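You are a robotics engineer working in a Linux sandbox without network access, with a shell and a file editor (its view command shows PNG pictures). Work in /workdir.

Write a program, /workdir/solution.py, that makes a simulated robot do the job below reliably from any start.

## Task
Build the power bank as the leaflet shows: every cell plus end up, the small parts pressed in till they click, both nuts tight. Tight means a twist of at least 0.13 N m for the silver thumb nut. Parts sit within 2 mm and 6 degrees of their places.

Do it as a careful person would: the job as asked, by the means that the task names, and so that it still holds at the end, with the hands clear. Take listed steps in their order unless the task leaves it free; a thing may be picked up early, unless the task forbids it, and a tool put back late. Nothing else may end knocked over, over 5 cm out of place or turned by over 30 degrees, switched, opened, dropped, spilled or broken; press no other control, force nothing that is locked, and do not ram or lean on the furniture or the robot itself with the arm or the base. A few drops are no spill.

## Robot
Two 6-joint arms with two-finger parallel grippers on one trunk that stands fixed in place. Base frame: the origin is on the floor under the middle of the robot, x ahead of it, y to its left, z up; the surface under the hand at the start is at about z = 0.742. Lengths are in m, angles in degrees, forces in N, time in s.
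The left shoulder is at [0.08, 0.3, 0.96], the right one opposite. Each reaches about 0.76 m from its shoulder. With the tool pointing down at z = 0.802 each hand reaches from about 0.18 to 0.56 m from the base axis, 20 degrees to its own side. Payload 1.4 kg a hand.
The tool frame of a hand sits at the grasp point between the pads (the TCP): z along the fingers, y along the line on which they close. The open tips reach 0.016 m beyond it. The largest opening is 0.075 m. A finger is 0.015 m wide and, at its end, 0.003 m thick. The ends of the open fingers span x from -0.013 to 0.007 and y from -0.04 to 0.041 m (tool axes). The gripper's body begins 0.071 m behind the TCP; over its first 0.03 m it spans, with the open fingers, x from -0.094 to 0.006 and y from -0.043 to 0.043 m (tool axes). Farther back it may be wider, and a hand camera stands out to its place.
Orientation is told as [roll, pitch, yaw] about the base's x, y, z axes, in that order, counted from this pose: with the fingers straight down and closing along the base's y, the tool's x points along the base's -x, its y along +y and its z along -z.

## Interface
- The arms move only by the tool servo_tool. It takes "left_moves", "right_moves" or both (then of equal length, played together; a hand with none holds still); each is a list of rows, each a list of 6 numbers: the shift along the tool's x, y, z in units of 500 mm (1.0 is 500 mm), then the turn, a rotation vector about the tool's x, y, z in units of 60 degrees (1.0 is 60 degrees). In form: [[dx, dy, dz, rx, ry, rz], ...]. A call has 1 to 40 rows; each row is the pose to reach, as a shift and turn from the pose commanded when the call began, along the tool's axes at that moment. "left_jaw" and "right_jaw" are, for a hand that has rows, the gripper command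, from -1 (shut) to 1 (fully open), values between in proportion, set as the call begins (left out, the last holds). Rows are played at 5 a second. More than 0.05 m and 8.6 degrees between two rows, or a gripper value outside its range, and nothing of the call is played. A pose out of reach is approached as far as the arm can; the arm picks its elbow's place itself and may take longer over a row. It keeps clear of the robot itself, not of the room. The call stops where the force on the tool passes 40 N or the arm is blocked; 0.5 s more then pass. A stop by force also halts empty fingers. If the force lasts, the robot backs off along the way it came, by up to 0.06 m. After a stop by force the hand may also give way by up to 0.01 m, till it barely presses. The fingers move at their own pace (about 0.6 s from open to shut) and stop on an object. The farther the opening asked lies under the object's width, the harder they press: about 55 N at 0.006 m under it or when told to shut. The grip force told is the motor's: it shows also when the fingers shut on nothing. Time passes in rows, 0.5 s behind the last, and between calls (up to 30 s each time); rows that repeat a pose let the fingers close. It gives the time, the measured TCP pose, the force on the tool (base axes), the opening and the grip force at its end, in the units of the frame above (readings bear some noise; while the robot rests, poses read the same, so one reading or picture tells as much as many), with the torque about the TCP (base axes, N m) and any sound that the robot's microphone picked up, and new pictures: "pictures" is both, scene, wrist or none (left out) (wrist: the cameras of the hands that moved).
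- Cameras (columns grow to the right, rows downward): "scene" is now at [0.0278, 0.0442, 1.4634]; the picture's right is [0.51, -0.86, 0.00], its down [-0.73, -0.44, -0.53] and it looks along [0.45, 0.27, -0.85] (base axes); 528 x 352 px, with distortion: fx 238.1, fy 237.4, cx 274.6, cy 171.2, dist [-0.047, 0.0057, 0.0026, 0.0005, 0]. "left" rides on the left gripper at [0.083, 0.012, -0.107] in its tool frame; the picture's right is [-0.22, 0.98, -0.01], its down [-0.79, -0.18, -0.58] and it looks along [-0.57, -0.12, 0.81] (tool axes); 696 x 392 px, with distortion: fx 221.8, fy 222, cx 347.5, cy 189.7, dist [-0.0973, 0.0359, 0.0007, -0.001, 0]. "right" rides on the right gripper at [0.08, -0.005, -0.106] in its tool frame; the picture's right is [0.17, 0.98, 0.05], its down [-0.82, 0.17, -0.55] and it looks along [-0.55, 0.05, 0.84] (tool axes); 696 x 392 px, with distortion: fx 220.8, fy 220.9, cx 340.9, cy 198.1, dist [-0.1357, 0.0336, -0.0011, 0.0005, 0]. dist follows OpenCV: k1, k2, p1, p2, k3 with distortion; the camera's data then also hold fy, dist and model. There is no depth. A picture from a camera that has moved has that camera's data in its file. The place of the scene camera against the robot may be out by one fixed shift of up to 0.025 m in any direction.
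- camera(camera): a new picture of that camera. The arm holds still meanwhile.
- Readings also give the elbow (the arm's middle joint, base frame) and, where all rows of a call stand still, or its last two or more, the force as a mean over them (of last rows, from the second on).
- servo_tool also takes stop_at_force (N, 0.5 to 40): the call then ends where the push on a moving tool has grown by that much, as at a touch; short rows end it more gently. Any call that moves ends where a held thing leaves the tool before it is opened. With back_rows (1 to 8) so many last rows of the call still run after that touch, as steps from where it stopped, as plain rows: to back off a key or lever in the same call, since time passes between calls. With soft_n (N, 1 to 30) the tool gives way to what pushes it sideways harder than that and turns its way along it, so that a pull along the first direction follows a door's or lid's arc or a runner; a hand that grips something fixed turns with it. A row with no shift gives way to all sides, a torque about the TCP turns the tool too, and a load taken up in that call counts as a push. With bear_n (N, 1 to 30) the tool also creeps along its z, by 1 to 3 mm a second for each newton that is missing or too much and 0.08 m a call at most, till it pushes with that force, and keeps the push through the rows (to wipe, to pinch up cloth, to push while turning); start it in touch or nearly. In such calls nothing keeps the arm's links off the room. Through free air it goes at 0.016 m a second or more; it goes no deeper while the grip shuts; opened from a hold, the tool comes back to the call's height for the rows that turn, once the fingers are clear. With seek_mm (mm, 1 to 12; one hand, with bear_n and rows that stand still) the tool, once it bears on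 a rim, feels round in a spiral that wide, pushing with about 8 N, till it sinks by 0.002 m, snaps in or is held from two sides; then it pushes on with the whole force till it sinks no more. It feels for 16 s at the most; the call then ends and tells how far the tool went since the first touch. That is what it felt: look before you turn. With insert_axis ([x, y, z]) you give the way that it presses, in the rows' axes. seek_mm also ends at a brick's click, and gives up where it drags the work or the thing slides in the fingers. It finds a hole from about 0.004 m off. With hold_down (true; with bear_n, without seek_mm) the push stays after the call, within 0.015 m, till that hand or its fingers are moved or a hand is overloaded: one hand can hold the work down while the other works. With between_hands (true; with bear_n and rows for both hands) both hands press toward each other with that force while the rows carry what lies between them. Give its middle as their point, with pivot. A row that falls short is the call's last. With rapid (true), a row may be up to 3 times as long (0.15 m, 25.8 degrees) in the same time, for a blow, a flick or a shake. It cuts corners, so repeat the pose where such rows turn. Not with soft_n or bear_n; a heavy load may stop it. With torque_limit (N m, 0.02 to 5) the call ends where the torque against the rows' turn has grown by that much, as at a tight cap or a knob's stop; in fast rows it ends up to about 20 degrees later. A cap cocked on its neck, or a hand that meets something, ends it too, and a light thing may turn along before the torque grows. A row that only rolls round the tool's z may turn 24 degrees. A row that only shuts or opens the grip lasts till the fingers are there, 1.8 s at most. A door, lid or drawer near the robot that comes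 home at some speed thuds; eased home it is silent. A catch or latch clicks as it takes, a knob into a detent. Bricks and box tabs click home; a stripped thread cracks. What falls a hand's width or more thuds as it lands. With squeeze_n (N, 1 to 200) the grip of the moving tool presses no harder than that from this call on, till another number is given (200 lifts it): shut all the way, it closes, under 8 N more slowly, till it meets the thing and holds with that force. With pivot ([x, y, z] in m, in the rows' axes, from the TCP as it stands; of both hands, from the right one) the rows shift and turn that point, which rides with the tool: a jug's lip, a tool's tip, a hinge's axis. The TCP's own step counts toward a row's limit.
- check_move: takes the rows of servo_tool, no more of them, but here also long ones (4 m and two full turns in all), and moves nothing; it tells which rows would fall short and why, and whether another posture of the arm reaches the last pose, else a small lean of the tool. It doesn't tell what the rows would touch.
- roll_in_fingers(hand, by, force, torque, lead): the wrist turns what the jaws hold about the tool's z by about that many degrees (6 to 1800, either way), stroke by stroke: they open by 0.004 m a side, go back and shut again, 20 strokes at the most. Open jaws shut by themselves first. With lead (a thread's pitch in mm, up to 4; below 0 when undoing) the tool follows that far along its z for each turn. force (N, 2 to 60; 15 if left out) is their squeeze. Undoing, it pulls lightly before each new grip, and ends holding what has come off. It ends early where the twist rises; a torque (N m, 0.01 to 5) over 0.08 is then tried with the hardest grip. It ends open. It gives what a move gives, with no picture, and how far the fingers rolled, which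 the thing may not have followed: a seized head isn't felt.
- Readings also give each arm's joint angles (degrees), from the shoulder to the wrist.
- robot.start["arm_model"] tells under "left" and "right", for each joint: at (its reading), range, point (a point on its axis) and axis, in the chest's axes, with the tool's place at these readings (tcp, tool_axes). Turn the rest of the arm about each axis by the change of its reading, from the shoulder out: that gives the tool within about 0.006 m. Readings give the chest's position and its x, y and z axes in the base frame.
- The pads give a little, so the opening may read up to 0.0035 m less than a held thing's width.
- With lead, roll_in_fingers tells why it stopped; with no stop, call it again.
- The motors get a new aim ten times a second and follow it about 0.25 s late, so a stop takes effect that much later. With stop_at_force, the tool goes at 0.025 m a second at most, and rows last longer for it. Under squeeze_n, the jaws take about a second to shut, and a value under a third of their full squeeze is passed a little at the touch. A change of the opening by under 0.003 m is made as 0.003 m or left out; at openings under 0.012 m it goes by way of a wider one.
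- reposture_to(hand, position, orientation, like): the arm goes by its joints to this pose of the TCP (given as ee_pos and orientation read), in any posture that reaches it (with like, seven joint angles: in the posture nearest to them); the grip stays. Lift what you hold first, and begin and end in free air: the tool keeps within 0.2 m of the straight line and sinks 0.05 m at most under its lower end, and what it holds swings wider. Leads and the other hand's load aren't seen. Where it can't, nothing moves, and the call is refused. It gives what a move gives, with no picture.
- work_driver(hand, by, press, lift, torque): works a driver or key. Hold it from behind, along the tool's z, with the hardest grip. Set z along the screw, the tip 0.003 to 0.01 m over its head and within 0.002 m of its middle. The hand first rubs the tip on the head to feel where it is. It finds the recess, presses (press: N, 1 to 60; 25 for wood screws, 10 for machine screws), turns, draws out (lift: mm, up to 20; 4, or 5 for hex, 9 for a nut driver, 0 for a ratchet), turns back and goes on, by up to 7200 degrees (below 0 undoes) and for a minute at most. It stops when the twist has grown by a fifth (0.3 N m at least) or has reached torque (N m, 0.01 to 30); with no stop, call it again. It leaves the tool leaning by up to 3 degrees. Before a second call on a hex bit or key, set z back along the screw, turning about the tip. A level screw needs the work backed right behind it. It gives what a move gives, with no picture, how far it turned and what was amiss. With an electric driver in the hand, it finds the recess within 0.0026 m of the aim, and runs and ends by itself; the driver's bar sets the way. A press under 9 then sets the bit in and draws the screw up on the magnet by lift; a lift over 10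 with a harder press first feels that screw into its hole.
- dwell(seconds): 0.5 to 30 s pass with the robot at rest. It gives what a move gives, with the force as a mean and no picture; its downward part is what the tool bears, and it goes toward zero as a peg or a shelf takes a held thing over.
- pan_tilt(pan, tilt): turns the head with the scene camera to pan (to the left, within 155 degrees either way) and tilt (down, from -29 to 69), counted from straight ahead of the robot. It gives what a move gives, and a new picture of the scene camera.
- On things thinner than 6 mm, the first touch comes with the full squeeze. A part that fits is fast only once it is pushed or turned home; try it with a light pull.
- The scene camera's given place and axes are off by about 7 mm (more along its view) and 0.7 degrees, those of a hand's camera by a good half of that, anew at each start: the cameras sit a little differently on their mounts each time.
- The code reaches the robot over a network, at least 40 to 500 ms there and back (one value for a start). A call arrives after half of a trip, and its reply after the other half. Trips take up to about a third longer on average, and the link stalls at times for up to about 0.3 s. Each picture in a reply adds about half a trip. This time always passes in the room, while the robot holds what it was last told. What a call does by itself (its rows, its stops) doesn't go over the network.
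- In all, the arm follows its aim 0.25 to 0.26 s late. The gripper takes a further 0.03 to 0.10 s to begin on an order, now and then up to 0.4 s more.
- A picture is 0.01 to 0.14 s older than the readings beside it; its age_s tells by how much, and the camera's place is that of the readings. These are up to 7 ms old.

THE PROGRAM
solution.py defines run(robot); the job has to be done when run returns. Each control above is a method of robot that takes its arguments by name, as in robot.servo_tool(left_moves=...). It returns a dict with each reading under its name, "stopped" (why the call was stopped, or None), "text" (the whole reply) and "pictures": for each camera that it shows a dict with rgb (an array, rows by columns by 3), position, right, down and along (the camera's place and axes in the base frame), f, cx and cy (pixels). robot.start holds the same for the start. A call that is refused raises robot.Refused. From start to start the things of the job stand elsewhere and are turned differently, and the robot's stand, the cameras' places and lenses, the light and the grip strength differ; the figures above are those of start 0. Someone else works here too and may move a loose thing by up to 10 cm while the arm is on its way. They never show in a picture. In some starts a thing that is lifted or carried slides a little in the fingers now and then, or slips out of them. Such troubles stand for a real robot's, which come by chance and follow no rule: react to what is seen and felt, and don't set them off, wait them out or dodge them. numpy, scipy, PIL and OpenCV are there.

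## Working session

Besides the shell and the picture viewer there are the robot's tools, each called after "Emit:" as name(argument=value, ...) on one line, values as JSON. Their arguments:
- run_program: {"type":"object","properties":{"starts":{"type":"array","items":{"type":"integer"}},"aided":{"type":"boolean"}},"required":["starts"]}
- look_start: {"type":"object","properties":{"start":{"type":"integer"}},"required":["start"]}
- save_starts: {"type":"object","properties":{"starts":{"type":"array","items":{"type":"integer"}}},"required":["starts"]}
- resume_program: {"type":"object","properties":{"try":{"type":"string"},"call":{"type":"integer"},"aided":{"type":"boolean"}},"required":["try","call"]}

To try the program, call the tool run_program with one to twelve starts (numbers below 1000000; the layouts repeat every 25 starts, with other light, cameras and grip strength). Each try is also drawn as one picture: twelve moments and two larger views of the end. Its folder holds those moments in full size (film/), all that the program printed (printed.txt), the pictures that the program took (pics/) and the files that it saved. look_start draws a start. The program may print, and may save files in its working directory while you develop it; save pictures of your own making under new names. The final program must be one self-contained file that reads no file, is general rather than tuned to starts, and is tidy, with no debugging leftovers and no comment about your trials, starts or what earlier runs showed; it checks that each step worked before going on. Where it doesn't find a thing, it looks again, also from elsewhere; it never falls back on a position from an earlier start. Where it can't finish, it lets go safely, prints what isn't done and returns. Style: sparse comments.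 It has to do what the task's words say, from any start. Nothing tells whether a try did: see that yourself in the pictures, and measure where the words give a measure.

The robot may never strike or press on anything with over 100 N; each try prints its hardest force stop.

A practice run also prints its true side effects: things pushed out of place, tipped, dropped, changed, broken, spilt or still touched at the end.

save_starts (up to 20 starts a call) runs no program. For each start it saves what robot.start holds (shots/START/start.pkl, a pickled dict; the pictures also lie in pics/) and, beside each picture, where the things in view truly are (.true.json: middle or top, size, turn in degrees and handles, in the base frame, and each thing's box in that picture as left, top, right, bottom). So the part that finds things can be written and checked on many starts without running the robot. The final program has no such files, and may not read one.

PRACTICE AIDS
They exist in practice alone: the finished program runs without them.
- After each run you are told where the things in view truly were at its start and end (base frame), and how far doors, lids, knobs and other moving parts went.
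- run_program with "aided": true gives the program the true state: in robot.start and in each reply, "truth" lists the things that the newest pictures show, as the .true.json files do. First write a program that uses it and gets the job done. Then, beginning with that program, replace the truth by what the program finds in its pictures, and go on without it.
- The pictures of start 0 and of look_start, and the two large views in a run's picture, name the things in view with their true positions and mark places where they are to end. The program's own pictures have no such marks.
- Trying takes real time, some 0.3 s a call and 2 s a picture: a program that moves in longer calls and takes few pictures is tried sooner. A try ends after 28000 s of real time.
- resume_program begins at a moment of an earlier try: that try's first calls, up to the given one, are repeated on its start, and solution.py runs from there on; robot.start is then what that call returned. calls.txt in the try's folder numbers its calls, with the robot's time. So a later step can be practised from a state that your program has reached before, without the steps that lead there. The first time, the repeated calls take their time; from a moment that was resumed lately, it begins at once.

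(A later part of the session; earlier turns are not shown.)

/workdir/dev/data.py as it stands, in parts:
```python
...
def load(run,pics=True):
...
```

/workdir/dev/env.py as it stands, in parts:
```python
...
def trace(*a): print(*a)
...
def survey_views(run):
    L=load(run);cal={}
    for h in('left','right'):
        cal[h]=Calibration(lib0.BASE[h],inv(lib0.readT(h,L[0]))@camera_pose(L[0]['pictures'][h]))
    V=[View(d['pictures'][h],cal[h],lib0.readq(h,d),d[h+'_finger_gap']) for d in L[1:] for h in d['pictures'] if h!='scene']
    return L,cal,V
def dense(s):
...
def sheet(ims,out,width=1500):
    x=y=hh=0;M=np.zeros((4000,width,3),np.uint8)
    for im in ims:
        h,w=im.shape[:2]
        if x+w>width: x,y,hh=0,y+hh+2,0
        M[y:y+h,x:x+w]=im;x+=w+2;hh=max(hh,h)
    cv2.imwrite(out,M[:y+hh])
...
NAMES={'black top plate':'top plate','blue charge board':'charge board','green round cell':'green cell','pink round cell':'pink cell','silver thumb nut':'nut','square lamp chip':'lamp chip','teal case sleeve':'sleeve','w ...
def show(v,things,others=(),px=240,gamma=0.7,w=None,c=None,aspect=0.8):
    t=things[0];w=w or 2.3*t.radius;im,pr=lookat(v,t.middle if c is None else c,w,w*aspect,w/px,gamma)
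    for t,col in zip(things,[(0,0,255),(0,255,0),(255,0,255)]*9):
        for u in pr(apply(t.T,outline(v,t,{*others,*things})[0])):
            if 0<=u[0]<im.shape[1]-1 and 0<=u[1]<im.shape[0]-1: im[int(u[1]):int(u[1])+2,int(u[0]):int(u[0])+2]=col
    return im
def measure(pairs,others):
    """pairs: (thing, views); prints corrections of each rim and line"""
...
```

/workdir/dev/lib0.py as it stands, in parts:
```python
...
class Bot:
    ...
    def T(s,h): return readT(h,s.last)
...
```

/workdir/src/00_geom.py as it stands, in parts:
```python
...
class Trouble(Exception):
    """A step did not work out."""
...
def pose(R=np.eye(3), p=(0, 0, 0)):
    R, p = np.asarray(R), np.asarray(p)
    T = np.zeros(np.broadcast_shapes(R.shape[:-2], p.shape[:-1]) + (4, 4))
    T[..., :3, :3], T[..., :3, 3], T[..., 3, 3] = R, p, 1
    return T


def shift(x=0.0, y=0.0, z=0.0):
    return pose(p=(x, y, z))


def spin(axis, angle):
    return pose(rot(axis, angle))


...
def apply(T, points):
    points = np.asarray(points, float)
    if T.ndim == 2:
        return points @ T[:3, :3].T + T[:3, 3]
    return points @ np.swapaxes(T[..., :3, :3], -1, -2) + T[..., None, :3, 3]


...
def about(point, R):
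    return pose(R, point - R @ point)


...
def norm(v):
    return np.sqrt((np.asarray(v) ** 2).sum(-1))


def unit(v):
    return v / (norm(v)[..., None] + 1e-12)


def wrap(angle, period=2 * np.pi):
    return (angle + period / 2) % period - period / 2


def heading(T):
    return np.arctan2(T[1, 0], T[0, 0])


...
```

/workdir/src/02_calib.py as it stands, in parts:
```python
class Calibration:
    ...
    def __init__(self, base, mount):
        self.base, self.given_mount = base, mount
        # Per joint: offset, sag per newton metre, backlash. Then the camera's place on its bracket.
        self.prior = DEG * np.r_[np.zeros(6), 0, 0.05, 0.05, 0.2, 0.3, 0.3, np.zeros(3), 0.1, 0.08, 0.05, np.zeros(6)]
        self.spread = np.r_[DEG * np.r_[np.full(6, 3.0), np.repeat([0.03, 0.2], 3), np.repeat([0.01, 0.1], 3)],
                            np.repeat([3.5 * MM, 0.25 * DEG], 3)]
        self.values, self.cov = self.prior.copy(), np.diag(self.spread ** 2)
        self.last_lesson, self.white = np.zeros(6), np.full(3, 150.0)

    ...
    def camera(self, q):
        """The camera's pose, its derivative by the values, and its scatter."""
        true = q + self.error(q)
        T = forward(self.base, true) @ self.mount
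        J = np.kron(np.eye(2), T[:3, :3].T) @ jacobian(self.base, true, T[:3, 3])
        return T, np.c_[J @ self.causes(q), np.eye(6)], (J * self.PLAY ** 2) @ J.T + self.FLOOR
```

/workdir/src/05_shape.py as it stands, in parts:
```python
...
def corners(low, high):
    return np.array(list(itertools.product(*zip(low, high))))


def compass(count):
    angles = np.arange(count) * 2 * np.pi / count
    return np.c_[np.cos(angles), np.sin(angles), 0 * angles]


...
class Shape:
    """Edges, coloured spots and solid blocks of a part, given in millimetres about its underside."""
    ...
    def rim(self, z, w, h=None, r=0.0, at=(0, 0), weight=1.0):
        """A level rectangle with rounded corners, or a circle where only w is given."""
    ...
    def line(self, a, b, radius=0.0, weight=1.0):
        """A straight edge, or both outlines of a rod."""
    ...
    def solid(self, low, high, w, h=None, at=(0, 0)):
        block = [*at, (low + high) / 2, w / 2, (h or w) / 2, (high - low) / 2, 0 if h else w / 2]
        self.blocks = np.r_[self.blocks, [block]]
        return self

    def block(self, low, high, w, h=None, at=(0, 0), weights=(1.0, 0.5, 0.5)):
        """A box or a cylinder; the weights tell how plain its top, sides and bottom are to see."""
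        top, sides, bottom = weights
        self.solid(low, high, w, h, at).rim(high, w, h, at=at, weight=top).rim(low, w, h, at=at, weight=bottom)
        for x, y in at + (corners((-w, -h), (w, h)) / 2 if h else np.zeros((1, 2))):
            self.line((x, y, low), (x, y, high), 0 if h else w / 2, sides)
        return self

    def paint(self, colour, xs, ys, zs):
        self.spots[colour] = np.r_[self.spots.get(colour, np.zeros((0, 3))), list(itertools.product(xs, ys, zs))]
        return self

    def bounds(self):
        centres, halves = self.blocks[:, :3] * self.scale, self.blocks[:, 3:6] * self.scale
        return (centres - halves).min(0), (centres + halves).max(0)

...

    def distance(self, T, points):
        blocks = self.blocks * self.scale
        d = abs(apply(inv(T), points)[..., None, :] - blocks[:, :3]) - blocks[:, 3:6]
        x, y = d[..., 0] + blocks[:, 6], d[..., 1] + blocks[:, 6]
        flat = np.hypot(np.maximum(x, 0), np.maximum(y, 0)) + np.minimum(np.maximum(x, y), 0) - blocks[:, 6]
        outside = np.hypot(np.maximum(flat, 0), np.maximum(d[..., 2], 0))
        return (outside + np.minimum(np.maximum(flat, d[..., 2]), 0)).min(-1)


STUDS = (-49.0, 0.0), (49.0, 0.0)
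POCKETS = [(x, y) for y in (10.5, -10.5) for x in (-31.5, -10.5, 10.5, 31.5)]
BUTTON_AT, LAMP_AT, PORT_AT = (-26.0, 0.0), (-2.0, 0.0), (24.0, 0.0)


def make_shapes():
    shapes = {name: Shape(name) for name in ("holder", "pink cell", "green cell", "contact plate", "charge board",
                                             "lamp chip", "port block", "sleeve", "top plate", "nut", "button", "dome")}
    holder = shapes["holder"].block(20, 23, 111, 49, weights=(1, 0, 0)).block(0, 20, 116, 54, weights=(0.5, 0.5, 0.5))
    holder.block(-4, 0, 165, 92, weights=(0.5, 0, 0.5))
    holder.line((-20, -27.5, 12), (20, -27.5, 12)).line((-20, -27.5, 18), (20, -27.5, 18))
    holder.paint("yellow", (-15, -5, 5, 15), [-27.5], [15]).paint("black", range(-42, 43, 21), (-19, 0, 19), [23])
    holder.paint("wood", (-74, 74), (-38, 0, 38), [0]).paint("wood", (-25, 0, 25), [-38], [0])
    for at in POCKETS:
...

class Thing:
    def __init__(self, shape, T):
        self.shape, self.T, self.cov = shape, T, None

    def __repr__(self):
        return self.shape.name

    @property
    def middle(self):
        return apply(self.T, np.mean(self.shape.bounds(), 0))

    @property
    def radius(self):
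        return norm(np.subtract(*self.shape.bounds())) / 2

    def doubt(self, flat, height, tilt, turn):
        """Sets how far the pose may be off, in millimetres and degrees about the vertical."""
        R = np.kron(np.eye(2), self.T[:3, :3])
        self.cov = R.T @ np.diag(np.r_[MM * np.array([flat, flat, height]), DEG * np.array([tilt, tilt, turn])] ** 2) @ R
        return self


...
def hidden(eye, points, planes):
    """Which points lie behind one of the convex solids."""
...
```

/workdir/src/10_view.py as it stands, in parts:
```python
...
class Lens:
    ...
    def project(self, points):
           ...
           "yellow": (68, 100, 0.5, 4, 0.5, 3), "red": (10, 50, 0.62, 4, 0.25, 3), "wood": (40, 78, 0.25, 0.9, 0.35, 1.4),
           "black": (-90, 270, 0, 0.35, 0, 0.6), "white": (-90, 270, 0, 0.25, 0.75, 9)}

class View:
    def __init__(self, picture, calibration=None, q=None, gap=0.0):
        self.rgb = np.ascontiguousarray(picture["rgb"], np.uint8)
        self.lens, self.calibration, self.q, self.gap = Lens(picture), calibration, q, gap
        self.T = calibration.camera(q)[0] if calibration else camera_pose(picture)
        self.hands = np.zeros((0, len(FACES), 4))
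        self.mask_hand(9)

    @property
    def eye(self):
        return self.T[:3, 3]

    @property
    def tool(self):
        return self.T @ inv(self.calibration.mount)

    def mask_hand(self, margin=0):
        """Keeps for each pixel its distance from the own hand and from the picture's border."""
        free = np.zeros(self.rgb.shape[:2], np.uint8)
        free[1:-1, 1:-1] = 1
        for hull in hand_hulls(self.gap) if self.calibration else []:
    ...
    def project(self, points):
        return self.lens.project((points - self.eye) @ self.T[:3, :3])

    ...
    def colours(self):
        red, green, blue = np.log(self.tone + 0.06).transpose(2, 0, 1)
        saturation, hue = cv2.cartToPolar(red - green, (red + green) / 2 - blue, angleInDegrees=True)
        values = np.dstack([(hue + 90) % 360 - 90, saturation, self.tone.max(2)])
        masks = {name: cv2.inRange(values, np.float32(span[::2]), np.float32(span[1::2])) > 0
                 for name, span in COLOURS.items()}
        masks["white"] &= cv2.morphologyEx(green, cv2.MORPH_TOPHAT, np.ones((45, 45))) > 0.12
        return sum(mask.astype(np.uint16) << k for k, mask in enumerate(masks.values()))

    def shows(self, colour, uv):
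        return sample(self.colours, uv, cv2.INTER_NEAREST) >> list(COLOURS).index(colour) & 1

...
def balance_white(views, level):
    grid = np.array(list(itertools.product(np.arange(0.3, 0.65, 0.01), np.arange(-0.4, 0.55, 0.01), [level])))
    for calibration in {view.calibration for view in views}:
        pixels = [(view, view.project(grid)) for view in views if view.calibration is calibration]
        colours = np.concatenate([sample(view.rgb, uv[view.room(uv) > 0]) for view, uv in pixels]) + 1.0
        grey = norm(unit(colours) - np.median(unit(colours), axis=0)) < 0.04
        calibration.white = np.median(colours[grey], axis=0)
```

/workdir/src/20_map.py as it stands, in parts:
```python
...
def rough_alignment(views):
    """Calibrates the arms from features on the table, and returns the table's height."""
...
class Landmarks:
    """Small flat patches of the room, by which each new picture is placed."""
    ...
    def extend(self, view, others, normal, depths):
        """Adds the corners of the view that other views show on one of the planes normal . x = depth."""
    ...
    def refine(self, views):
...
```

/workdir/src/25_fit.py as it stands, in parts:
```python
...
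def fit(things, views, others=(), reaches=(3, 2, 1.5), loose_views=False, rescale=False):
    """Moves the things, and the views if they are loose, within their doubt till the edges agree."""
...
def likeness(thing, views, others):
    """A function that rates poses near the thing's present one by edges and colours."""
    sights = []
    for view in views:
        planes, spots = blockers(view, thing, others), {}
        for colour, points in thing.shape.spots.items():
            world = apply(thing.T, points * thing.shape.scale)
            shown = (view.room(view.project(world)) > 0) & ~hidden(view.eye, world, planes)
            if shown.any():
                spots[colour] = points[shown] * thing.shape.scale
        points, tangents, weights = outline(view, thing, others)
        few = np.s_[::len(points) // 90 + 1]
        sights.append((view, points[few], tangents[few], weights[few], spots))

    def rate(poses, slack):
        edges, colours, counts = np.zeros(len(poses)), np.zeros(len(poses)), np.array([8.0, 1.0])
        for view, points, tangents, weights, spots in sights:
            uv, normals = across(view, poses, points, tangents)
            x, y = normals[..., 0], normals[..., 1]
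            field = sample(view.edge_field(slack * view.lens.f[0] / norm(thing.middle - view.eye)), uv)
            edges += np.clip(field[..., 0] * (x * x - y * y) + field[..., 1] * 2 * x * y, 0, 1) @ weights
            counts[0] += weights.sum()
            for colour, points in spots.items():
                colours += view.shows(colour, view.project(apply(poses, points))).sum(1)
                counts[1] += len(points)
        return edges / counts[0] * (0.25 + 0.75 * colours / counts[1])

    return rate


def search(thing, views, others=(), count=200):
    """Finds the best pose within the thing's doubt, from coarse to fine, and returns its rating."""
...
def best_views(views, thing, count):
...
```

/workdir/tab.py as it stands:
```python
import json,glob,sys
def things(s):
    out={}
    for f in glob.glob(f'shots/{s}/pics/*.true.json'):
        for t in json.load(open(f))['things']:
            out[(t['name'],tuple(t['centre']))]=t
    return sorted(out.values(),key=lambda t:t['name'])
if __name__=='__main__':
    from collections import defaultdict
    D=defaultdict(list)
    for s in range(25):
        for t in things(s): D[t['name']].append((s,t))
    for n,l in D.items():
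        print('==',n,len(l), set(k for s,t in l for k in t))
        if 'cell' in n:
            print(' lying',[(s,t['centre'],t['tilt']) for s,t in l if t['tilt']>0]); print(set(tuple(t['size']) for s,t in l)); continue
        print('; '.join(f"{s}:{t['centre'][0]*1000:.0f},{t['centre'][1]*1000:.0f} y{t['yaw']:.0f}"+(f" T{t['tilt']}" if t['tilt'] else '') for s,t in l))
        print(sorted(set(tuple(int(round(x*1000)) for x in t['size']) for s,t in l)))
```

View /workdir/v/a.png

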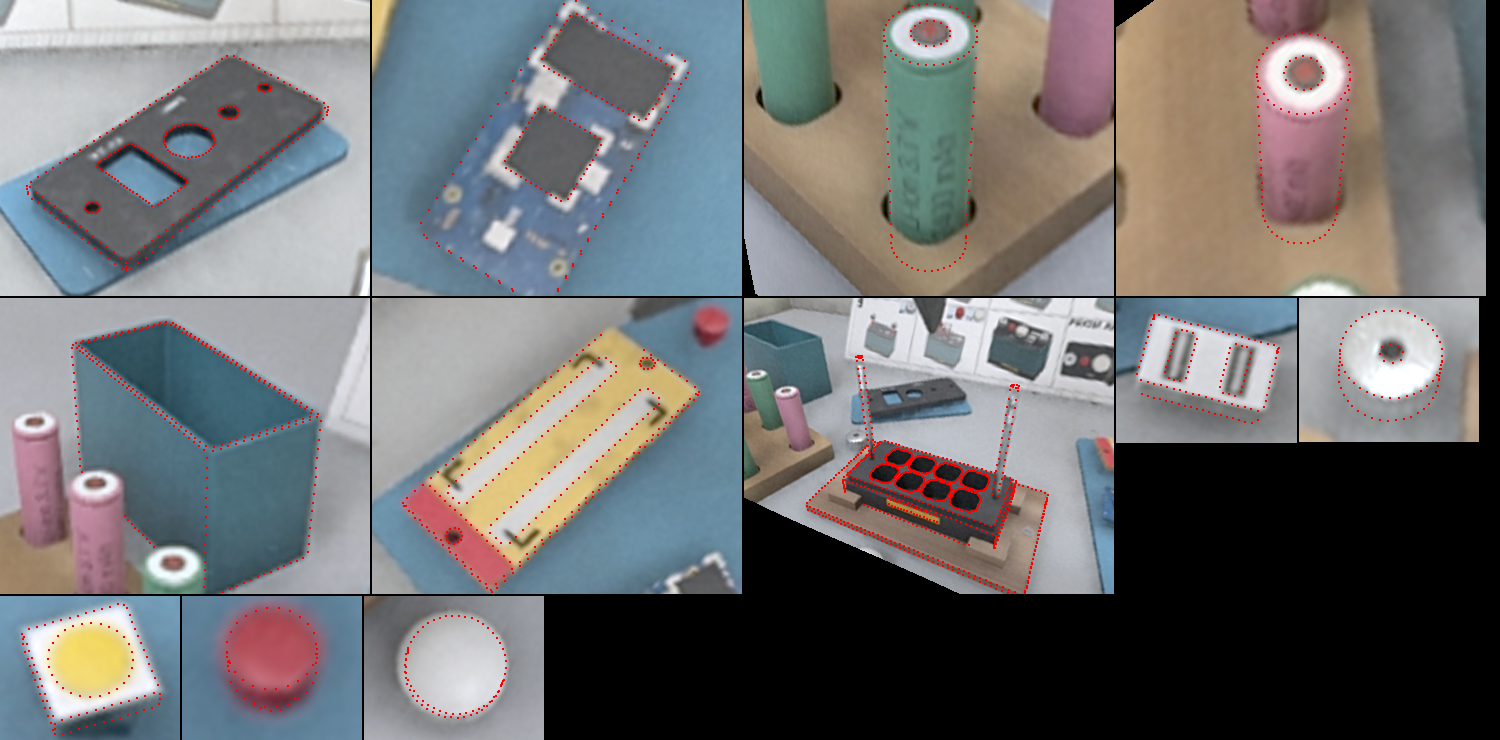

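```bash
cd /workdir && cat > dev/t3.py <<'EOF'
from env import *
L,cal,V=dense('007_start2');balance_white(V,0.723)
for v in V: v.mask_hand(1)
S=make_shapes()
for s in S.values(): s.scale=1.043*MM
TH=[Thing(S[n],T) for n,T in pickle.load(open('dev/th2.pkl','rb'))]
n=unit(np.array([0.9*DEG,-0.02*DEG,1]));X=about(np.array([0,0,0.73]),Rotation.from_rotvec(np.cross(n,UP)).as_matrix())
for a in V+TH: a.T=X@a.T
for name in sys.argv[1:] or S:
    pairs=[]
    for t in TH:
        if t.shape.name!=name: continue
        if 'port' not in name: t.T=pose(rot(2,heading(t.T)),t.T[:3,3])
        W=best_views(V,t,30);t.doubt(3,3,5 if 'port' in name else 0.01,3);fit([t],W,TH,(3,2,2,1.5));pairs.append((t,W))
    print(name,[round(t.T[2,3]/MM,1).item() for t,w in pairs],'%.2f'%pairs[0][0].agreement);measure(pairs,TH)
EOF
python dev/t3.py
```

```text
holder [739.1] 0.84
  rim 23 111 49 0 0 | 0.1 -0.1 0.1 -0.1 -0.4 ok 0.76
  rim 20 116 54 0 0 | -0.1 -0.0 0.3 -0.6 -0.0 ok 0.36
  rim 0 116 54 0 0 | 0.3 -0.2 1.5 -0.3 -0.1 ok 0.76
  line -58 -27 0 -58 -27 20 0 | 0.3 1.4 -0.0 0.0 0.0 ok 0.43
  line -58 27 0 -58 27 20 0 | 1.0 -0.9 0.0 0.0 0.0 ok 0.42
  line 58 -27 0 58 -27 20 0 | -0.6 0.5 -0.0 0.0 0.0 ok 0.27
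  line 58 27 0 58 27 20 0 | -1.3 -0.3 0.0 0.0 0.0 ok 0.31
  rim 0 165 92 0 0 | -0.0 -0.1 0.2 -0.6 -0.1 ok 0.74
  rim -4 165 92 0 0 | -0.0 -0.0 -1.6 -0.1 0.3 ok 0.82
  line -20 -27.5 12 20 -27.5 12 0 | -0.0 -0.1 -1.3 0.0 0.0 ok 0.91
  line -20 -27.5 18 20 -27.5 18 0 | 0.0 0.2 -1.0 0.0 0.0 ok 0.63
  rim 23 19 19 -31.5 10.5 | -0.1 -0.0 0.1 -0.9 -0.9 ok 0.78
  rim 23 19 19 -10.5 10.5 | 0.0 -0.1 0.2 -1.0 -0.9 ok 0.78
  rim 23 19 19 10.5 10.5 | 0.1 -0.0 0.2 -1.0 -0.9 ok 0.78
  rim 23 19 19 31.5 10.5 | 0.2 -0.1 0.2 -1.0 -1.0 ok 0.76
  rim 23 19 19 -31.5 -10.5 | -0.0 -0.2 0.2 -0.9 -0.9 ok 0.81
  rim 23 19 19 -10.5 -10.5 | -0.0 -0.2 0.2 -0.9 -0.9 ok 0.80
  rim 23 19 19 10.5 -10.5 | 0.1 -0.1 0.2 -0.9 -0.8 ok 0.80
  rim 23 19 19 31.5 -10.5 | 0.1 -0.2 0.2 -0.8 -0.9 ok 0.79
  rim 105 4 4 -49 0 | 0.4 0.0 -0.0 0.2 -0.5 ok 0.09
  line -49 0 23 -49 0 105 2 | 0.0 0.0 -0.0 0.1 0.0 ok 0.42
  rim 105 4 4 49 0 | -0.3 0.0 -0.3 -0.4 0.3 ok 0.05
  line 49 0 23 49 0 105 2 | 0.1 -0.1 0.0 0.4 0.0 ok 0.50
pink cell [737.0, 736.9, 732.4, 737.1] 0.62
  rim 65 18 18 0 0 | 0.0 0.1 -0.3 -2.3 -1.8 ok 0.47
  rim 0 18 18 0 0 | 0.0 0.0 0.5 -0.3 -0.2 ok 0.30
  line 0 0 0 0 0 65 9 | 0.0 0.0 -0.0 0.1 0.0 ok 0.57
  rim 65 7.5 7.5 0 0 | 0.0 0.1 0.1 -0.0 0.1 ok 0.74
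green cell [736.9, 737.1, 732.8, 737.0] 0.61
  rim 65 18 18 0 0 | 0.0 0.1 -0.2 -2.6 -2.5 ok 0.58
  rim 0 18 18 0 0 | 0.1 -0.3 0.3 -0.4 0.2 ok 0.24
  line 0 0 0 0 0 65 9 | 0.0 0.0 -0.0 -0.0 0.0 ok 0.59
  rim 65 7.5 7.5 0 0 | 0.0 0.1 0.0 -0.0 0.1 ok 0.74
contact plate [743.5] 0.87
  rim 4 106 44 0 0 | 0.1 0.2 -0.1 0.1 0.6 ok 0.71
  rim 0 106 44 0 0 | -0.1 0.0 -0.0 -0.1 0.0 ok 0.21
  line -53 22 0 -53 22 4 0 | 0.6 -0.9 -0.0 0.0 0.0 ok 0.37
  line 53 -22 0 53 -22 4 0 | -0.8 1.0 -0.0 0.0 0.0 ok 0.43
  line 53 22 0 53 22 4 0 | -0.9 -0.9 0.0 0.0 0.0 ok 0.34
  line 42.5 -21 4 42.5 21 4 0 | -0.3 0.0 -0.0 0.0 0.0 ok 0.80
  rim 4 5.5 5.5 -49 0 | 0.2 0.1 0.1 -0.9 -0.7 ok 0.81
  rim 4 80 9 0 -10.5 | -0.3 -0.1 -0.1 -0.5 -0.6 ok 0.66
  rim 4 5.5 5.5 49 0 | 0.4 0.3 0.2 -0.9 -0.8 ok 0.56
  rim 4 80 9 0 10.5 | -0.2 0.1 0.1 -0.4 -0.6 ok 0.66
charge board [742.4] 0.73
  rim 4 70 36 0 0 | -0.0 -0.1 -0.6 -0.2 -0.0 ok 0.47
  rim 0 70 36 0 0 | -0.2 0.1 -0.2 0.2 -0.2 ok 0.29
  rim 4 18 18 -2 0 | 0.1 0.0 0.2 0.2 -0.1 ok 0.55
  rim 4 16 30 24 0 | 0.0 -0.0 -0.1 0.2 0.3 ok 0.61
lamp chip [743.4] 0.80
  rim 5 18 18 0 0 | -0.0 0.0 -0.1 0.0 0.1 ok 0.84
  rim 0 18 18 0 0 | -0.3 0.3 0.3 1.0 0.2 ok 0.37
  line -9 -9 0 -9 -9 5 0 | 0.7 0.1 -0.0 0.0 0.0 ok 0.28
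  line -9 9 0 -9 9 5 0 | -0.4 -1.1 -0.0 0.0 0.0 ok 0.24
  line 9 -9 0 9 -9 5 0 | 0.4 -0.9 -0.0 0.0 0.0 ok 0.12
  line 9 9 0 9 9 5 0 | -0.9 0.2 0.0 0.0 0.0 ok 0.12
  rim 5.5 14 14 0 0 | 0.0 -0.0 0.1 -0.4 -0.2 ok 0.60
port block [734.5] 0.79
  rim 15 16 30 0 0 | -0.1 -0.0 -0.2 -0.2 -0.5 ok 0.75
  rim 0 16 30 0 0 | -0.1 0.1 0.8 0.2 0.4 ok 0.39
  line -8 -15 0 -8 -15 15 0 | 0.3 0.2 0.0 0.0 0.0 ok 0.36
  line -8 15 0 -8 15 15 0 | -0.1 -0.6 -0.0 0.0 0.0 ok 0.52
  line 8 -15 0 8 -15 15 0 | -0.3 0.5 0.0 0.0 0.0 ok 0.38
  line 8 15 0 8 15 15 0 | -0.5 0.3 0.0 0.0 0.0 ok 0.40
  rim 15 12 5 0 -6.5 | -0.0 -0.4 0.3 0.6 0.6 ok 0.89
  rim 15 12 5 0 6.5 | -0.1 0.9 0.1 0.6 0.5 ok 0.80
sleeve [731.2] 0.79
  rim 70 116 54 0 0 | -0.7 0.1 -0.0 0.7 0.1 ok 0.47
  rim 70 112 50 0 0 | -0.5 -0.2 1.0 -0.1 -0.6 ok 0.47
  rim 0 116 54 0 0 | -1.2 0.4 1.0 0.6 -0.0 ok 0.70
  line -58 -27 0 -58 -27 70 0 | 0.7 0.1 0.0 0.0 0.0 ok 0.81
  line -58 27 0 -58 27 70 0 | 1.1 -0.8 -0.0 0.0 0.0 ok 0.28
  line 58 -27 0 58 -27 70 0 | -0.3 1.3 -0.0 0.0 0.0 ok 0.55
  line 58 27 0 58 27 70 0 | -3.1 0.6 -0.0 0.0 0.0 ok 0.74
top plate [743.3] 0.85
  rim 6 116 54 0 0 | 0.0 0.1 -0.0 0.3 0.2 ok 0.82
  rim 0 116 54 0 0 | -0.1 -0.0 -0.2 -0.1 -0.0 ok 0.58
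  line -58 -27 0 -58 -27 6 0 | 0.8 0.5 0.0 0.0 0.0 ok 0.53
  line -58 27 0 -58 27 6 0 | 0.3 -1.8 0.0 0.0 0.0 ok 0.57
  line 58 -27 0 58 -27 6 0 | -0.8 1.3 0.0 0.0 0.0 ok 0.63
  line 58 27 0 58 27 6 0 | 0.1 -2.2 -0.0 0.0 0.0 ok 0.35
  rim 6 8 8 -26 0 | -0.2 0.0 0.3 -0.6 -0.5 ok 0.63
  rim 6 20 20 -2 0 | 0.0 -0.1 -0.0 0.5 0.2 ok 0.66
  rim 6 18.5 32.5 24 0 | 0.0 -0.4 -0.0 0.7 1.2 ok 0.62
  rim 6 5.5 5.5 -49 0 | -0.0 0.0 0.2 -0.9 -0.5 ok 0.74
  rim 6 5.5 5.5 49 0 | 0.4 0.3 0.4 -0.7 -0.6 ok 0.79
nut [731.1, 735.2] 0.82
  rim 13 20 20 0 0 | -0.0 -0.0 -0.2 -0.4 -0.0 ok 0.67
  rim 4 20 20 0 0 | 0.1 -0.2 -1.0 -0.6 -1.5 ok 0.31
  line 0 0 4 0 0 13 10 | 0.0 -0.3 -0.0 0.8 0.0 ok 0.32
  rim 13 4.5 4.5 0 0 | -0.0 0.0 0.7 0.2 0.2 ok 0.83
button [736.3] 0.81
  rim 13 12 12 0 0 | -0.1 0.0 -0.0 0.8 0.3 ok 0.73
  rim 7 12 12 0 0 | -0.1 -0.2 -0.7 0.6 0.5 ok 0.40
  line 0 0 7 0 0 13 6 | 0.1 -0.1 -0.0 0.4 0.0 ok 0.80
  rim 0 7 7 0 0 | -0.2 -0.1 0.5 -0.0 -0.2 ok 0.66
  line 0 0 0 0 0 7 3.5 | 0.1 -0.0 -0.0 0.5 0.0 ok 0.39
dome [733.2] 0.39
  rim 13 24 24 0 0 | 0.0 0.1 -0.6 1.8 1.8 ok 0.75
  rim 8 24 24 0 0 | -0.1 0.0 -0.3 0.2 0.4 ok 0.11
  rim 0 19 19 0 0 | 0.2 -0.3 -0.7 -0.2 0.0 ok 0.39
```

```bash
cd /workdir && python - <<'EOF'
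s=open('/workdir/src/05_shape.py').read()
a=s.index('def make_shapes');b=s.index('class Thing')
s=s[:a]+'''PARTS = {"pink cell": 4, "green cell": 4, "sleeve": 1, "contact plate": 1, "top plate": 1, "charge board": 1,
         "lamp chip": 1, "port block": 1, "button": 1, "nut": 2, "dome": 1}


def make_shapes():
    shapes = {name: Shape(name) for name in ("holder", "rack", *PARTS)}
    holder = shapes["holder"].block(19, 22, 111, 48.6, weights=(1, 0, 0)).block(0, 19, 115.6, 54, weights=(0.3, 0, 0.7))
    holder.block(-6.7, -1, 164.6, 92, weights=(0.7, 0, 0.7))
    holder.line((-20, -27.5, 9.6), (20, -27.5, 9.6)).line((-20, -27.4, 15.8), (20, -27.4, 15.8))
    holder.paint("yellow", (-15, -5, 5, 15), [-27.5], [13]).paint("black", range(-42, 43, 21), (-19, 0, 19), [22])
    holder.paint("wood", (-74, 74), (-38, -12, 12, 38), [-1]).paint("wood", (-25, 0, 25), [-38], [-1])
    for at in POCKETS:
        holder.rim(22, 18.2, 18.2, 6.2, at)
    for at in STUDS:
        holder.block(22, 101, 4.2, at=at, weights=(0.5, 1, 0))
        holder.solid(0, 7, 23, 10, (1.11 * at[0], -33)).solid(0, 7, 9, 40, (1.3 * at[0], -10))
    rack = shapes["rack"].block(0, 17, 196, 98, weights=(1, 0, 1))
    rack.paint("wood", (-92, -50, 0, 50, 92), (-43, 0, 43), [17])
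    for at in itertools.product((-75, -25, 25, 75), (-25, 25)):
        rack.rim(17, 20, 20, 7, at)
    for colour in ("pink", "green"):
        cell = shapes[colour + " cell"].block(0, 64, 18, weights=(0, 1, 1)).rim(65, 7.5).rim(64.8, 15.3)
        cell.paint(colour, [0], [0], range(8, 55, 6)).paint("white", (-4, 4), (-4, 4), [65])
    plate = shapes["contact plate"].block(0, 4, 106, 44.3, weights=(1, 0, 0.5)).line((42.1, -21, 4), (42.1, 21, 4))
    plate.paint("yellow", (-42, -20, 0, 20, 36), (-18, 0, 18), [3]).paint("red", [48], (-17, -12, -7, 7, 12, 17), [4])
    for side, at in zip((-1, 1), STUDS):
        plate.rim(4, 4.7, at=at).rim(4, 79.5, 8.4, at=(0, 10.5 * side))
    board = shapes["charge board"].block(0, 3.6, 70, 36, weights=(0.7, 0, 0.5))
    board.rim(4.2, 18, 18, at=LAMP_AT).rim(4.2, 16.2, 30.2, at=PORT_AT)
    board.paint("black", (-6, 2), (-4, 4), [4]).paint("black", (21, 27), (-10, 0, 10), [4])
    board.paint("blue", (-32, -17), (-10, 0, 10), [2.5]).paint("blue", (-12, -2, 8), (-15, 15), [2.5])
    chip = shapes["lamp chip"].block(0, 5, 18, 18, weights=(1, 0.2, 0.4)).rim(5.6, 13.7)
    chip.paint("yellow", (-3, 0, 3), (-3, 0, 3), [5.5])
    port = shapes["port block"].block(0, 14.8, 16, 29.8)
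    port.paint("white", (-5, 0, 5), (-12.5, 0, 12.5), [15]).paint("dim", (-3.5, 0, 3.5), (-7, 7), [15])
    for y in (-7.1, 7.1):
        port.rim(15.2, 12.6, 5.6, at=(0, y))
    sleeve = shapes["sleeve"].rim(70, 116, 54).rim(70, 112, 49.6, weight=0.5).rim(0, 116, 54)
    for x, y in corners((-57.6, -26.6), (57.6, 26.6)):
        sleeve.line((x, y, 0), (x, y, 70))
    for side in (-1, 1):
        sleeve.solid(0, 70, 114, 2, (0, 26 * side)).solid(0, 70, 2, 52, (57 * side, 0))
    sleeve.paint("teal", (-50, -17, 17, 50), (-26, 26), (10, 35, 60))
    top = shapes["top plate"].block(0, 6, 116.1, 54.1, weights=(1, 0, 1))
    top.rim(6, 7.5, at=BUTTON_AT).rim(6, 20.3, at=LAMP_AT).rim(6, 19.2, 33.4, at=PORT_AT)
    top.paint("black", (-52, -38, -24, 40, 52), (-21, -10, 10, 21), [4])
    for at in STUDS:
        top.rim(6, 4.8, at=at)
    nut = shapes["nut"].block(3, 12.5, 19.8, weights=(1, 0.3, 0.3)).block(0, 3, 12, weights=(0, 0.2, 0.3))
    nut.rim(13, 4.7, weight=2).rim(0, 4.7, weight=2)
    nut.paint("white", (-4.5, 4.5), (-4.5, 4.5), (3, 12.5)).paint("dim", [0], [0], (0, 13))
    button = shapes["button"].block(6.5, 13, 12.4, weights=(1, 1, 0.5)).block(0, 6.5, 7.2, weights=(0, 1, 1))
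    button.paint("red", (-3, 0, 3), (-3, 0, 3), [10])
    dome = shapes["dome"].solid(9, 12.5, 25.6).solid(12.5, 16, 12).rim(12.5, 25.8).block(0, 9, 19, weights=(0, 0.5, 0.5))
    dome.paint("white", (-6, 0, 6), (-6, 0, 6), [11.5])
    return shapes


'''+s[b:]
s=s.replace('PORT_AT = (-26.0, 0.0), (-2.0, 0.0), (24.0, 0.0)\n\n\nPARTS','PORT_AT = (-26.0, 0.0), (-2.0, 0.0), (24.0, 0.0)\nPARTS')
s=s.replace('''    def distance(self''','''    def spots_seen(self, T, eye):
        """The spots of each colour, without those on faces that are turned away."""
        planes, seen = self.planes(T) - [0, 0, 0, 0.3 * MM], {}
        for colour, points in self.spots.items():
            world = apply(T, points * self.scale)
            seen[colour] = points[(self.distance(T, world) < -0.6 * MM) | ~hidden(eye, world, planes)] * self.scale
        return {colour: points for colour, points in seen.items() if len(points)}

    def distance(self''')
open('/workdir/src/05_shape.py','w').write(s)
s=open('/workdir/src/25_fit.py').read()
s=s.replace('''in thing.shape.spots.items():
            world = apply(thing.T, points * thing.shape.scale)''','''in thing.shape.spots_seen(thing.T, view.eye).items():
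            world = apply(thing.T, points)''').replace("points[shown] * thing.shape.scale","points[shown]")
open('/workdir/src/25_fit.py','w').write(s)
s=open('/workdir/src/10_view.py').read()
s=s.replace('''"black": (-90, 270, 0, 0.35, 0, 0.6), ''','''"black": (-90, 270, 0, 0.35, 0, 0.6), "dim": (-90, 270, 0, 0.35, 0, 1), ''')
s=s.replace('''        return sum(mask.astype''','''        masks["dim"] &= cv2.morphologyEx(green, cv2.MORPH_BLACKHAT, np.ones((15, 15))) > 0.25
        return sum(mask.astype''')
open('/workdir/src/10_view.py','w').write(s)
EOF
cat > src/30_scene.py <<'EOF'


# ---------------------------------------------------------------- finding things

def table_tilt(points):
    """The rotation that makes the flat patches near each other lie level."""
    steps = (points[:, None] - points).reshape(-1, 3)
    steps, slope = steps[(norm(steps) < 0.12) & (abs(steps[:, 2]) < 4 * MM)], np.zeros(2)
    for tolerance in np.geomspace(2 * MM, 0.4 * MM, 40):
        weighted = steps[:, :2] * np.exp(-((steps[:, 2] - steps[:, :2] @ slope) / tolerance) ** 2 / 2)[:, None]
        slope = np.linalg.solve(weighted.T @ steps[:, :2], weighted.T @ steps[:, 2])
    return Rotation.from_rotvec([-slope[1], slope[0], 0]).as_matrix()


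def leaning_boards(points, level):
    """The leaflets, as solid slabs fitted to the landmarks above the table."""
    points, boards = points[points[:, 2] > level + 0.035], []
    while len(points) > 30 and len(boards) < 2:
        a, b, c = points[RANDOM.integers(len(points), size=(3, 400))]
        normals = unit(np.cross(b - a, c - a))
        near = (abs(points @ normals.T - (a * normals).sum(1)) < 3 * MM) & (abs(abs(normals[:, 2]) - 0.5) < 0.3)
        on = near[:, near.sum(0).argmax()]
        if on.sum() < 25:
            break
        on &= norm(points - np.median(points[on], axis=0)) < 0.3
        middle = points[on].mean(0)
        normal = np.linalg.svd(points[on] - middle, full_matrices=False)[2][2]
        normal = normal * np.sign(normal[2])
        side = unit(np.cross(UP, normal))
        T = pose(np.c_[side, np.cross(normal, side), normal], middle)
        left, right = np.percentile((points[on] - middle) @ side, (0.5, 99.5)) / MM
        boards.append(Thing(Shape("leaflet").solid(-250, 0, right - left + 50, 440, ((left + right) / 2, 0)), T))
        points = points[boards[-1].shape.distance(T, points) > 0.03]
    return boards


class Mosaic:
    """How well the views agree on a colour, at each place over the table."""

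    PITCH = 2.5 * MM

    def __init__(self, views, low, high):
        self.views, self.layers, self.maps = views, {}, {}
        self.grid = np.stack(np.meshgrid(*(np.arange(a, b, self.PITCH) for a, b in zip(low, high))), -1)

    def colour(self, colour, z):
        z = round(z / (4 * MM)) * 4 * MM
        if (colour, z) not in self.maps:
            coarse = self.grid[::4, ::4] + 1.5 * self.PITCH
            points = np.dstack([coarse, np.full(coarse.shape[:2], z)])
            votes, total = 0, 4.0
            for view in self.views:
                uv, weight = (cv2.resize(a.astype("f"), None, fx=4, fy=4)[:len(self.grid), :self.grid.shape[1]]
                              for a in (view.project(points), norm(points - view.eye) ** -2))
                weight *= view.room(uv) > 0
                votes, total = votes + weight * view.shows(colour, uv), total + weight
            self.maps[colour, z] = np.pad(votes / total, 50)
        return self.maps[colour, z]

    def share(self, colour, points):
        rows, columns = self.grid.shape[:2]
        cells = (points[:, :2] / self.PITCH).round().astype(int) + 50
        return sum(self.colour(colour, z)[v:v + rows, u:u + columns] for (u, v), z in zip(cells, points[:, 2])) / len(points)

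    def candidates(self, shape, rests, count):
        """The likeliest poses of the shape, which lies as in one of the rests, turned about the vertical."""
        best, which, poses = np.zeros(self.grid.shape[:2], "f"), np.zeros(self.grid.shape[:2], int), []
        for rest in rests:
            spots = shape.spots_seen(rest, rest[:3, 3] + UP)
            box = apply(rest, corners(*shape.bounds()))
            ring = box.mean(0) + (np.ptp(box, axis=0) / 2 + [4 * MM, 4 * MM, 0]) * (compass(8).round() + UP)
            turns = 1 if shape.round and abs(rest[2, 2]) > 0.9 else 16 if norm(np.ptp(box, axis=0)) < 0.06 else 36
            for angle in np.arange(turns if spots else 0) * 2 * np.pi / turns:
                T = spin(2, angle) @ rest
                shares = [self.share(colour, apply(T, points)) + 0.1 for colour, points in spots.items()]
                score = np.prod(shares, axis=0) ** (1 / len(shares)) - 0.1
                score *= 1 - 0.8 * self.share(next(iter(spots)), ring @ rot(2, angle).T)
                which[score > best], best = len(poses), np.maximum(best, score)
                poses.append(T)
        smooth = cv2.GaussianBlur(best, (0, 0), 0.7)
        v, u = np.nonzero((smooth == cv2.dilate(smooth, np.ones((9, 9)))) & (smooth > max(0.08, 0.3 * smooth.max())))
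        return [shift(*self.grid[v[k], u[k]]) @ poses[which[v[k], u[k]]] for k in np.argsort(-smooth[v, u])[:count]]


def resting(shape, R, z):
    box = corners(*shape.bounds()) @ R.T
    return pose(R, (*-box.mean(0)[:2], z - box[:, 2].min()))


class Scene:
    """The table, the holder, the parts and what else stands about."""

    AREA = (0.2, -0.65), (0.85, 0.8)

    def __init__(self, views):
        self.views, self.shapes, self.things = list(views), make_shapes(), []
        self.level, self.landmarks = rough_alignment(views), Landmarks()
        self.add_landmarks(views, UP, self.level + np.arange(-0.02, 0.036, 0.002))
        stand = about(np.array([0.5, 0, self.level]), table_tilt(self.landmarks.points))
        self.landmarks = Landmarks()
        for view in views:
            view.T, view.calibration.stand = stand @ view.T, stand
            view.mask_hand(2)
        self.add_landmarks(views, UP, self.level + np.arange(-0.02, 0.036, 0.002))
        facing = rot(2, -12 * DEG) @ rot(1, -55 * DEG) @ UP
        self.add_landmarks(views, facing, facing @ [0.75, 0, self.level] + np.arange(-0.15, 0.15, 0.003))
        self.boards = leaning_boards(self.landmarks.points, self.level)
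        balance_white(views, self.level)

    def add_landmarks(self, views, normal, depths):
        for view in views:
            nearest = sorted(self.views, key=lambda other: norm(other.eye - view.eye))
            self.landmarks.extend(view, nearest[1:11], normal, depths)
        for _ in range(2):
            self.landmarks.refine(self.views)

    def named(self, name):
        return [thing for thing in self.things if thing.shape.name == name]

    def is_free(self, thing):
        room = min(np.subtract(*thing.shape.bounds()[::-1])) / 2 - 3 * MM
        return all(other.shape.distance(other.T, thing.middle) > room and norm(other.middle - thing.middle) > 8 * MM
                   for other in self.things + self.boards)

    def find(self, mosaic, name, count, rests, height):
        found = []
        for T in mosaic.candidates(self.shapes[name], rests, 40):
            thing = Thing(self.shapes[name], T)
            views = best_views(mosaic.views, thing, 7)
            if views and self.is_free(thing) and len(found) < count + 5:
                search(thing.doubt(3, height, 1 if thing.radius > 0.02 else 6, 7), views, self.things)
                fit([thing.doubt(3, 3, 4, 4)], views, self.things)
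                thing.rating = likeness(thing, views, self.things)(thing.T[None], 0)[0]
                found.append(thing)
        trace(name, [round(float(t.rating), 2) for t in found])
        for thing in sorted(found, key=lambda thing: -thing.rating):
            if count and thing.rating > 0.35 and self.is_free(thing):
                self.things.append(thing)
                count -= 1

    def find_holder(self, mosaic):
        shape, best = self.shapes["holder"], (0.35, None, None)
        rests = [shift(z=self.level + z) for z in np.arange(-12, 12, 4) * MM]
        for T, scale in itertools.product(mosaic.candidates(shape, rests, 2), (0.95 * MM, MM, 1.05 * MM)):
            shape.scale, thing = scale, Thing(shape, T)
            views = best_views(mosaic.views, thing, 6)
            best = max(best, (search(thing.doubt(3, 4, 0.3, 4), views), thing, scale), key=lambda item: item[0])
        trace("holder", best)
        if best[1] is None:
            raise Trouble("the cell holder is not to be seen")
        _, self.holder, shape.scale = best
        self.things.append(self.holder)
        self.measure([self.holder])

    def measure(self, things):
        fit([thing.doubt(3, 3, 0.2, 3) for thing in things], best_views(self.views, self.holder, 14), self.things,
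            (3, 2, 2, 1.5), rescale=True)
        for shape in self.shapes.values():
            shape.scale = self.holder.shape.scale
        self.level = self.holder.T[2, 3] - 8 * self.holder.shape.scale

    def find_parts(self, mosaic):
        lifts = {"contact plate": 11.5, "top plate": 11.5, "charge board": 11.5, "lamp chip": 11.5, "sleeve": 0, "rack": 0}
        for name, count in {"rack": 1, **PARTS}.items():
            rest = resting(self.shapes[name], np.eye(3), self.level + lifts.get(name, 2.5) * MM)
            self.find(mosaic, name, count - len(self.named(name)), [rest], 2.5)
EOF
python - <<'EOF'
s=open('/workdir/src/02_calib.py').read()
s=s.replace("self.last_lesson, self.white = np.zeros(6), np.full(3, 150.0)","self.last_lesson, self.white, self.stand = np.zeros(6), np.full(3, 150.0), np.eye(4)").replace("return T, np.c_","return self.stand @ T, np.c_")
open('/workdir/src/02_calib.py','w').write(s)
s=open('/workdir/src/05_shape.py').read()
s=s.replace('''    def bounds(self''','''    @property
    def round(self):
        return bool(self.blocks[:, 6].all())

    def bounds(self''')
open('/workdir/src/05_shape.py','w').write(s)
EOF
cat >> dev/env.py <<'EOF'
def compare(sc,truth):
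    """rigidly aligns truth to the found things; prints misses"""
    A=[(NAMES[t['name']],np.array(t['centre']),t) for t in truth if t['name'] in NAMES];X=np.eye(4)
    for tol in(0.05,0.02,0.008,0.005):
        P=[]
        for n,c,t in A:
            m=min(sc.named(n),key=lambda a:norm(a.middle-apply(X,c)),default=None);P.append((c,m.middle if m else c+1,m))
        a,b=np.array([p[0] for p in P]),np.array([p[1] for p in P]);k=norm(apply(X,a)-b)<tol
        R=Rotation.align_vectors(b[k]-b[k].mean(0),a[k]-a[k].mean(0))[0].as_matrix();X=pose(R,b[k].mean(0)-R@a[k].mean(0))
    e=(b-apply(X,a))/MM;z0=min(t['foot_top_z'][0] for t in truth);sz=[t['size'][0] for t in truth if t['name']=='black top plate']
    bad=[(n,np.round(d).tolist()) for (n,c,t),d in zip(A,e) if norm(d)>3.5]+[(n,'yaw') for (n,c,t),p in zip(A,P) if p[2] and n in('top plate','contact plate','charge board') and abs(wrap(heading(p[2].T)-t['yaw']*DEG))>0.1]
    print('  tilt',X[:2,2]/DEG,'level %.1f'%((sc.level-apply(X,[*sc.holder.T[:2,3],z0])[2])/MM),'size %.1f'%(116*sc.holder.shape.scale/MM),sz,'rms',e[k].std(0),'BAD',bad,'missing',[n for n,c in {'rack':1,**PARTS}.items() if len(sc.named(n))<c])
    return X
EOF
cat > dev/t1.py <<'EOF'
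from env import *
import env
from tab import things
if len(sys.argv)>2: env.trace=lambda *a:0
for s in map(int,sys.argv[1:]):
    L,cal,V=survey_views(f'/workdir/runs/010_start{s}');t=time.time()
    sc=Scene(V);t1=time.time();M=Mosaic(V,*sc.AREA);sc.find_holder(M);sc.find_parts(M);print(s,round(t1-t),round(time.time()-t1),[(round(b.shape.blocks[0,3]*2),(b.T[:3,2]).round(2).tolist()) for b in sc.boards],[(t,round(float(t.rating),2)) for t in sc.things if t.rating<0.5]);compare(sc,things(s))
sheet([show(best_views(V,t,1)[0],[t],sc.things,450 if t.radius>0.1 else 140) for t in sc.things],'v/a.png')
EOF
rm v/a.png; python dev/t1.py 0
```

```text
refine 564 6008 [0.23 1.15] 126
refine 510 2955 [0.2  0.55] 57
refine 556 6170 [0.23 1.16] 132
refine 525 2912 [0.19 0.5 ] 56
refine 1117 8220 [0.18 0.63] 203
refine 1099 6530 [0.17 0.43] 140
holder (np.float64(0.6890021212039773), holder, 0.00095)
rack [0.42, 0.11, 0.15, 0.07, 0.11, 0.12]
pink cell [0.55, 0.65, 0.73, 0.51, 0.06, 0.08]
green cell [0.63, 0.6, 0.67, 0.59, 0.08]
sleeve [0.21]
contact plate [0.63]
top plate [0.58, 0.24, 0.25, 0.31, 0.23, 0.24]
charge board [0.37, 0.18, 0.19, 0.09, 0.15, 0.08]
lamp chip [0.65, 0.07, 0.21, 0.18, 0.16, 0.13]
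port block [0.18, 0.2, 0.2, 0.2, 0.15, 0.3]
button [0.66, 0.25, 0.12, 0.12, 0.24, 0.21]
nut [0.26, 0.26, 0.44, 0.24, 0.26, 0.26, 0.46]
dome [0.79, 0.3, 0.38, 0.37, 0.34, 0.24]Traceback (most recent call last):
  File "/workdir/dev/t1.py", line 7, in <module>
    sc=Scene(V);t1=time.time();M=Mosaic(V,*sc.AREA);sc.find_holder(M);sc.find_parts(M);print(s,round(t1-t),round(time.time()-t1),[(round(b.shape.blocks[0,3]*2),(b.T[:3,2]).round(2).tolist()) for b in sc.boards],[(t,round(float(t.rating),2)) for t in sc.things if t.rating<0.5]);compare(sc,things(s))
                                                                                                                                                                                                                                                                       ^^^^^^^^
AttributeError: 'Thing' object has no attribute 'rating'
```

View /workdir/v/a.png

```text
The path /workdir/v/a.png does not exist. Please provide a valid path.
```

```bash
cd /workdir && sed -i 's/self.shape, self.T, self.cov = shape, T, None/self.shape, self.T, self.cov, self.rating = shape, T, None, 1.0/' src/05_shape.py && python dev/t1.py 0 | tail -2; (python dev/t1.py 1 2 3 4 5 > /tmp/a.txt 2>&1 &  python dev/t1.py 6 7 8 9 10 11 0 > /tmp/b.txt 2>&1; wait; cat /tmp/a.txt /tmp/b.txt)
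```

```text
0 9 15 [(389, [-0.86, -0.1, 0.5]), (195, [-0.86, -0.13, 0.49])] [(rack, 0.42), (charge board, 0.37), (nut, 0.46), (nut, 0.44)]
  tilt [-0.33 -0.22] level 0.6 size 108.7 [0.11] rms [0.3  0.6  0.64] BAD [('sleeve', [1000.0, 1010.0, 999.0]), ('port block', [1010.0, 1013.0, 1000.0])] missing ['sleeve', 'port block']
1 9 17 [(408, [-0.84, -0.21, 0.5]), (366, [-0.8, -0.33, 0.5])] [(rack, 0.42), (pink cell, 0.5), (pink cell, 0.49), (pink cell, 0.49), (charge board, 0.35)]
  tilt [ 0.09 -0.  ] level 1.2 size 118.8 [0.119] rms [0.46 0.49 0.6 ] BAD [('nut', [-79.0, -156.0, -1.0])] missing ['nut']
2 9 15 [(464, [-0.85, 0.16, 0.5])] [(pink cell, 0.49), (pink cell, 0.41), (charge board, 0.45)]
  tilt [-0.21 -0.03] level 0.9 size 121.1 [0.121] rms [0.32 0.5  0.48] BAD [('nut', [-80.0, -336.0, 4.0])] missing ['rack', 'nut']
3 9 17 [(443, [-0.87, -0.01, 0.5]), (196, [-0.86, -0.02, 0.5])] [(rack, 0.42)]
  tilt [-0.26  0.09] level 4.0 size 121.2 [0.122] rms [0.32 0.39 0.51] BAD [('charge board', [999.0, 1001.0, 1007.0]), ('pink cell', [117.0, 52.0, 30.0]), ('nut', [999.0, 1001.0, 1007.0]), ('nut', [999.0, 1002.0, 1008.0])] missing ['pink cell', 'charge board', 'button', 'nut']
4 9 17 [(451, [-0.84, 0.2, 0.5])] [(pink cell, 0.48), (pink cell, 0.45), (green cell, 0.49), (charge board, 0.43), (lamp chip, 0.42), (port block, 0.47), (button, 0.48), (nut, 0.45)]
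  tilt [-0.23  0.09] level 0.9 size 117.1 [0.118] rms [0.58 0.56 0.4 ] BAD [] missing ['rack']
5 10 18 [(457, [-0.86, -0.1, 0.5])] [(pink cell, 0.5), (pink cell, 0.39), (green cell, 0.42), (lamp chip, 0.43)]
  tilt [-0.1   0.26] level 2.3 size 108.8 [0.109] rms [0.44 0.54 0.46] BAD [('charge board', [1002.0, 992.0, 1009.0]), ('nut', [5.0, -239.0, 3.0])] missing ['rack', 'charge board', 'nut']
6 9 18 [(377, [-0.84, -0.2, 0.5])] [(pink cell, 0.42), (pink cell, 0.41), (green cell, 0.47), (green cell, 0.46), (contact plate, 0.44), (charge board, 0.39), (port block, 0.48)]
  tilt [-0.04  0.07] level 0.9 size 107.5 [0.109] rms [0.48 0.99 0.48] BAD [('charge board', [19.0, 200.0, -3.0]), ('nut', [1009.0, 1002.0, 998.0])] missing ['rack', 'nut']
7 9 16 [(440, [-0.86, 0.12, 0.5])] [(rack, 0.35), (charge board, 0.36), (nut, 0.45), (nut, 0.44)]
  tilt [-0.04 -0.02] level 0.6 size 111.1 [0.111] rms [0.54 0.76 0.6 ] BAD [] missing []
8 9 17 [(463, [-0.63, 0.6, 0.5])] [(pink cell, 0.49), (pink cell, 0.48), (green cell, 0.5), (green cell, 0.44), (charge board, 0.38), (port block, 0.5), (nut, 0.42)]
  tilt [-0.02  0.18] level 0.3 size 115.0 [0.116] rms [0.43 0.32 0.5 ] BAD [] missing ['rack']
9 9 18 [(461, [-0.81, 0.32, 0.49])] [(pink cell, 0.49), (pink cell, 0.48), (pink cell, 0.45), (green cell, 0.49), (green cell, 0.46), (green cell, 0.4), (charge board, 0.35), (button, 0.39), (nut, 0.44), (dome, 0.38)]
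  tilt [-0.42  0.02] level 1.1 size 114.0 [0.114] rms [0.72 1.44 0.77] BAD [] missing ['rack']
10 9 19 [(440, [-0.86, -0.14, 0.49]), (359, [-0.86, -0.11, 0.5])] [(pink cell, 0.49), (pink cell, 0.45), (pink cell, 0.42), (pink cell, 0.4), (green cell, 0.46), (green cell, 0.45), (green cell, 0.42), (lamp chip, 0.46), (nut, 0.43), (dome, 0.37)]
  tilt [-0.44  0.03] level 0.5 size 109.5 [0.11] rms [0.65 1.24 0.31] BAD [('charge board', [1009.0, 1019.0, 1004.0])] missing ['rack', 'charge board']
11 11 19 [(434, [-0.69, 0.53, 0.5])] [(pink cell, 0.43), (green cell, 0.5), (charge board, 0.4)]
  tilt [-0.25  0.05] level 1.2 size 115.2 [0.115] rms [0.39 0.47 0.54] BAD [('nut', [-7.0, 67.0, 4.0]), ('sleeve', [1007.0, 1026.0, 996.0])] missing ['rack', 'sleeve', 'nut']
0 9 16 [(389, [-0.86, -0.1, 0.5]), (195, [-0.86, -0.13, 0.49])] [(rack, 0.42), (charge board, 0.37), (nut, 0.46), (nut, 0.44)]
  tilt [-0.34 -0.22] level 0.6 size 108.7 [0.11] rms [0.3  0.61 0.63] BAD [('sleeve', [1000.0, 1010.0, 999.0]), ('port block', [1010.0, 1013.0, 1000.0])] missing ['sleeve', 'port block']
```

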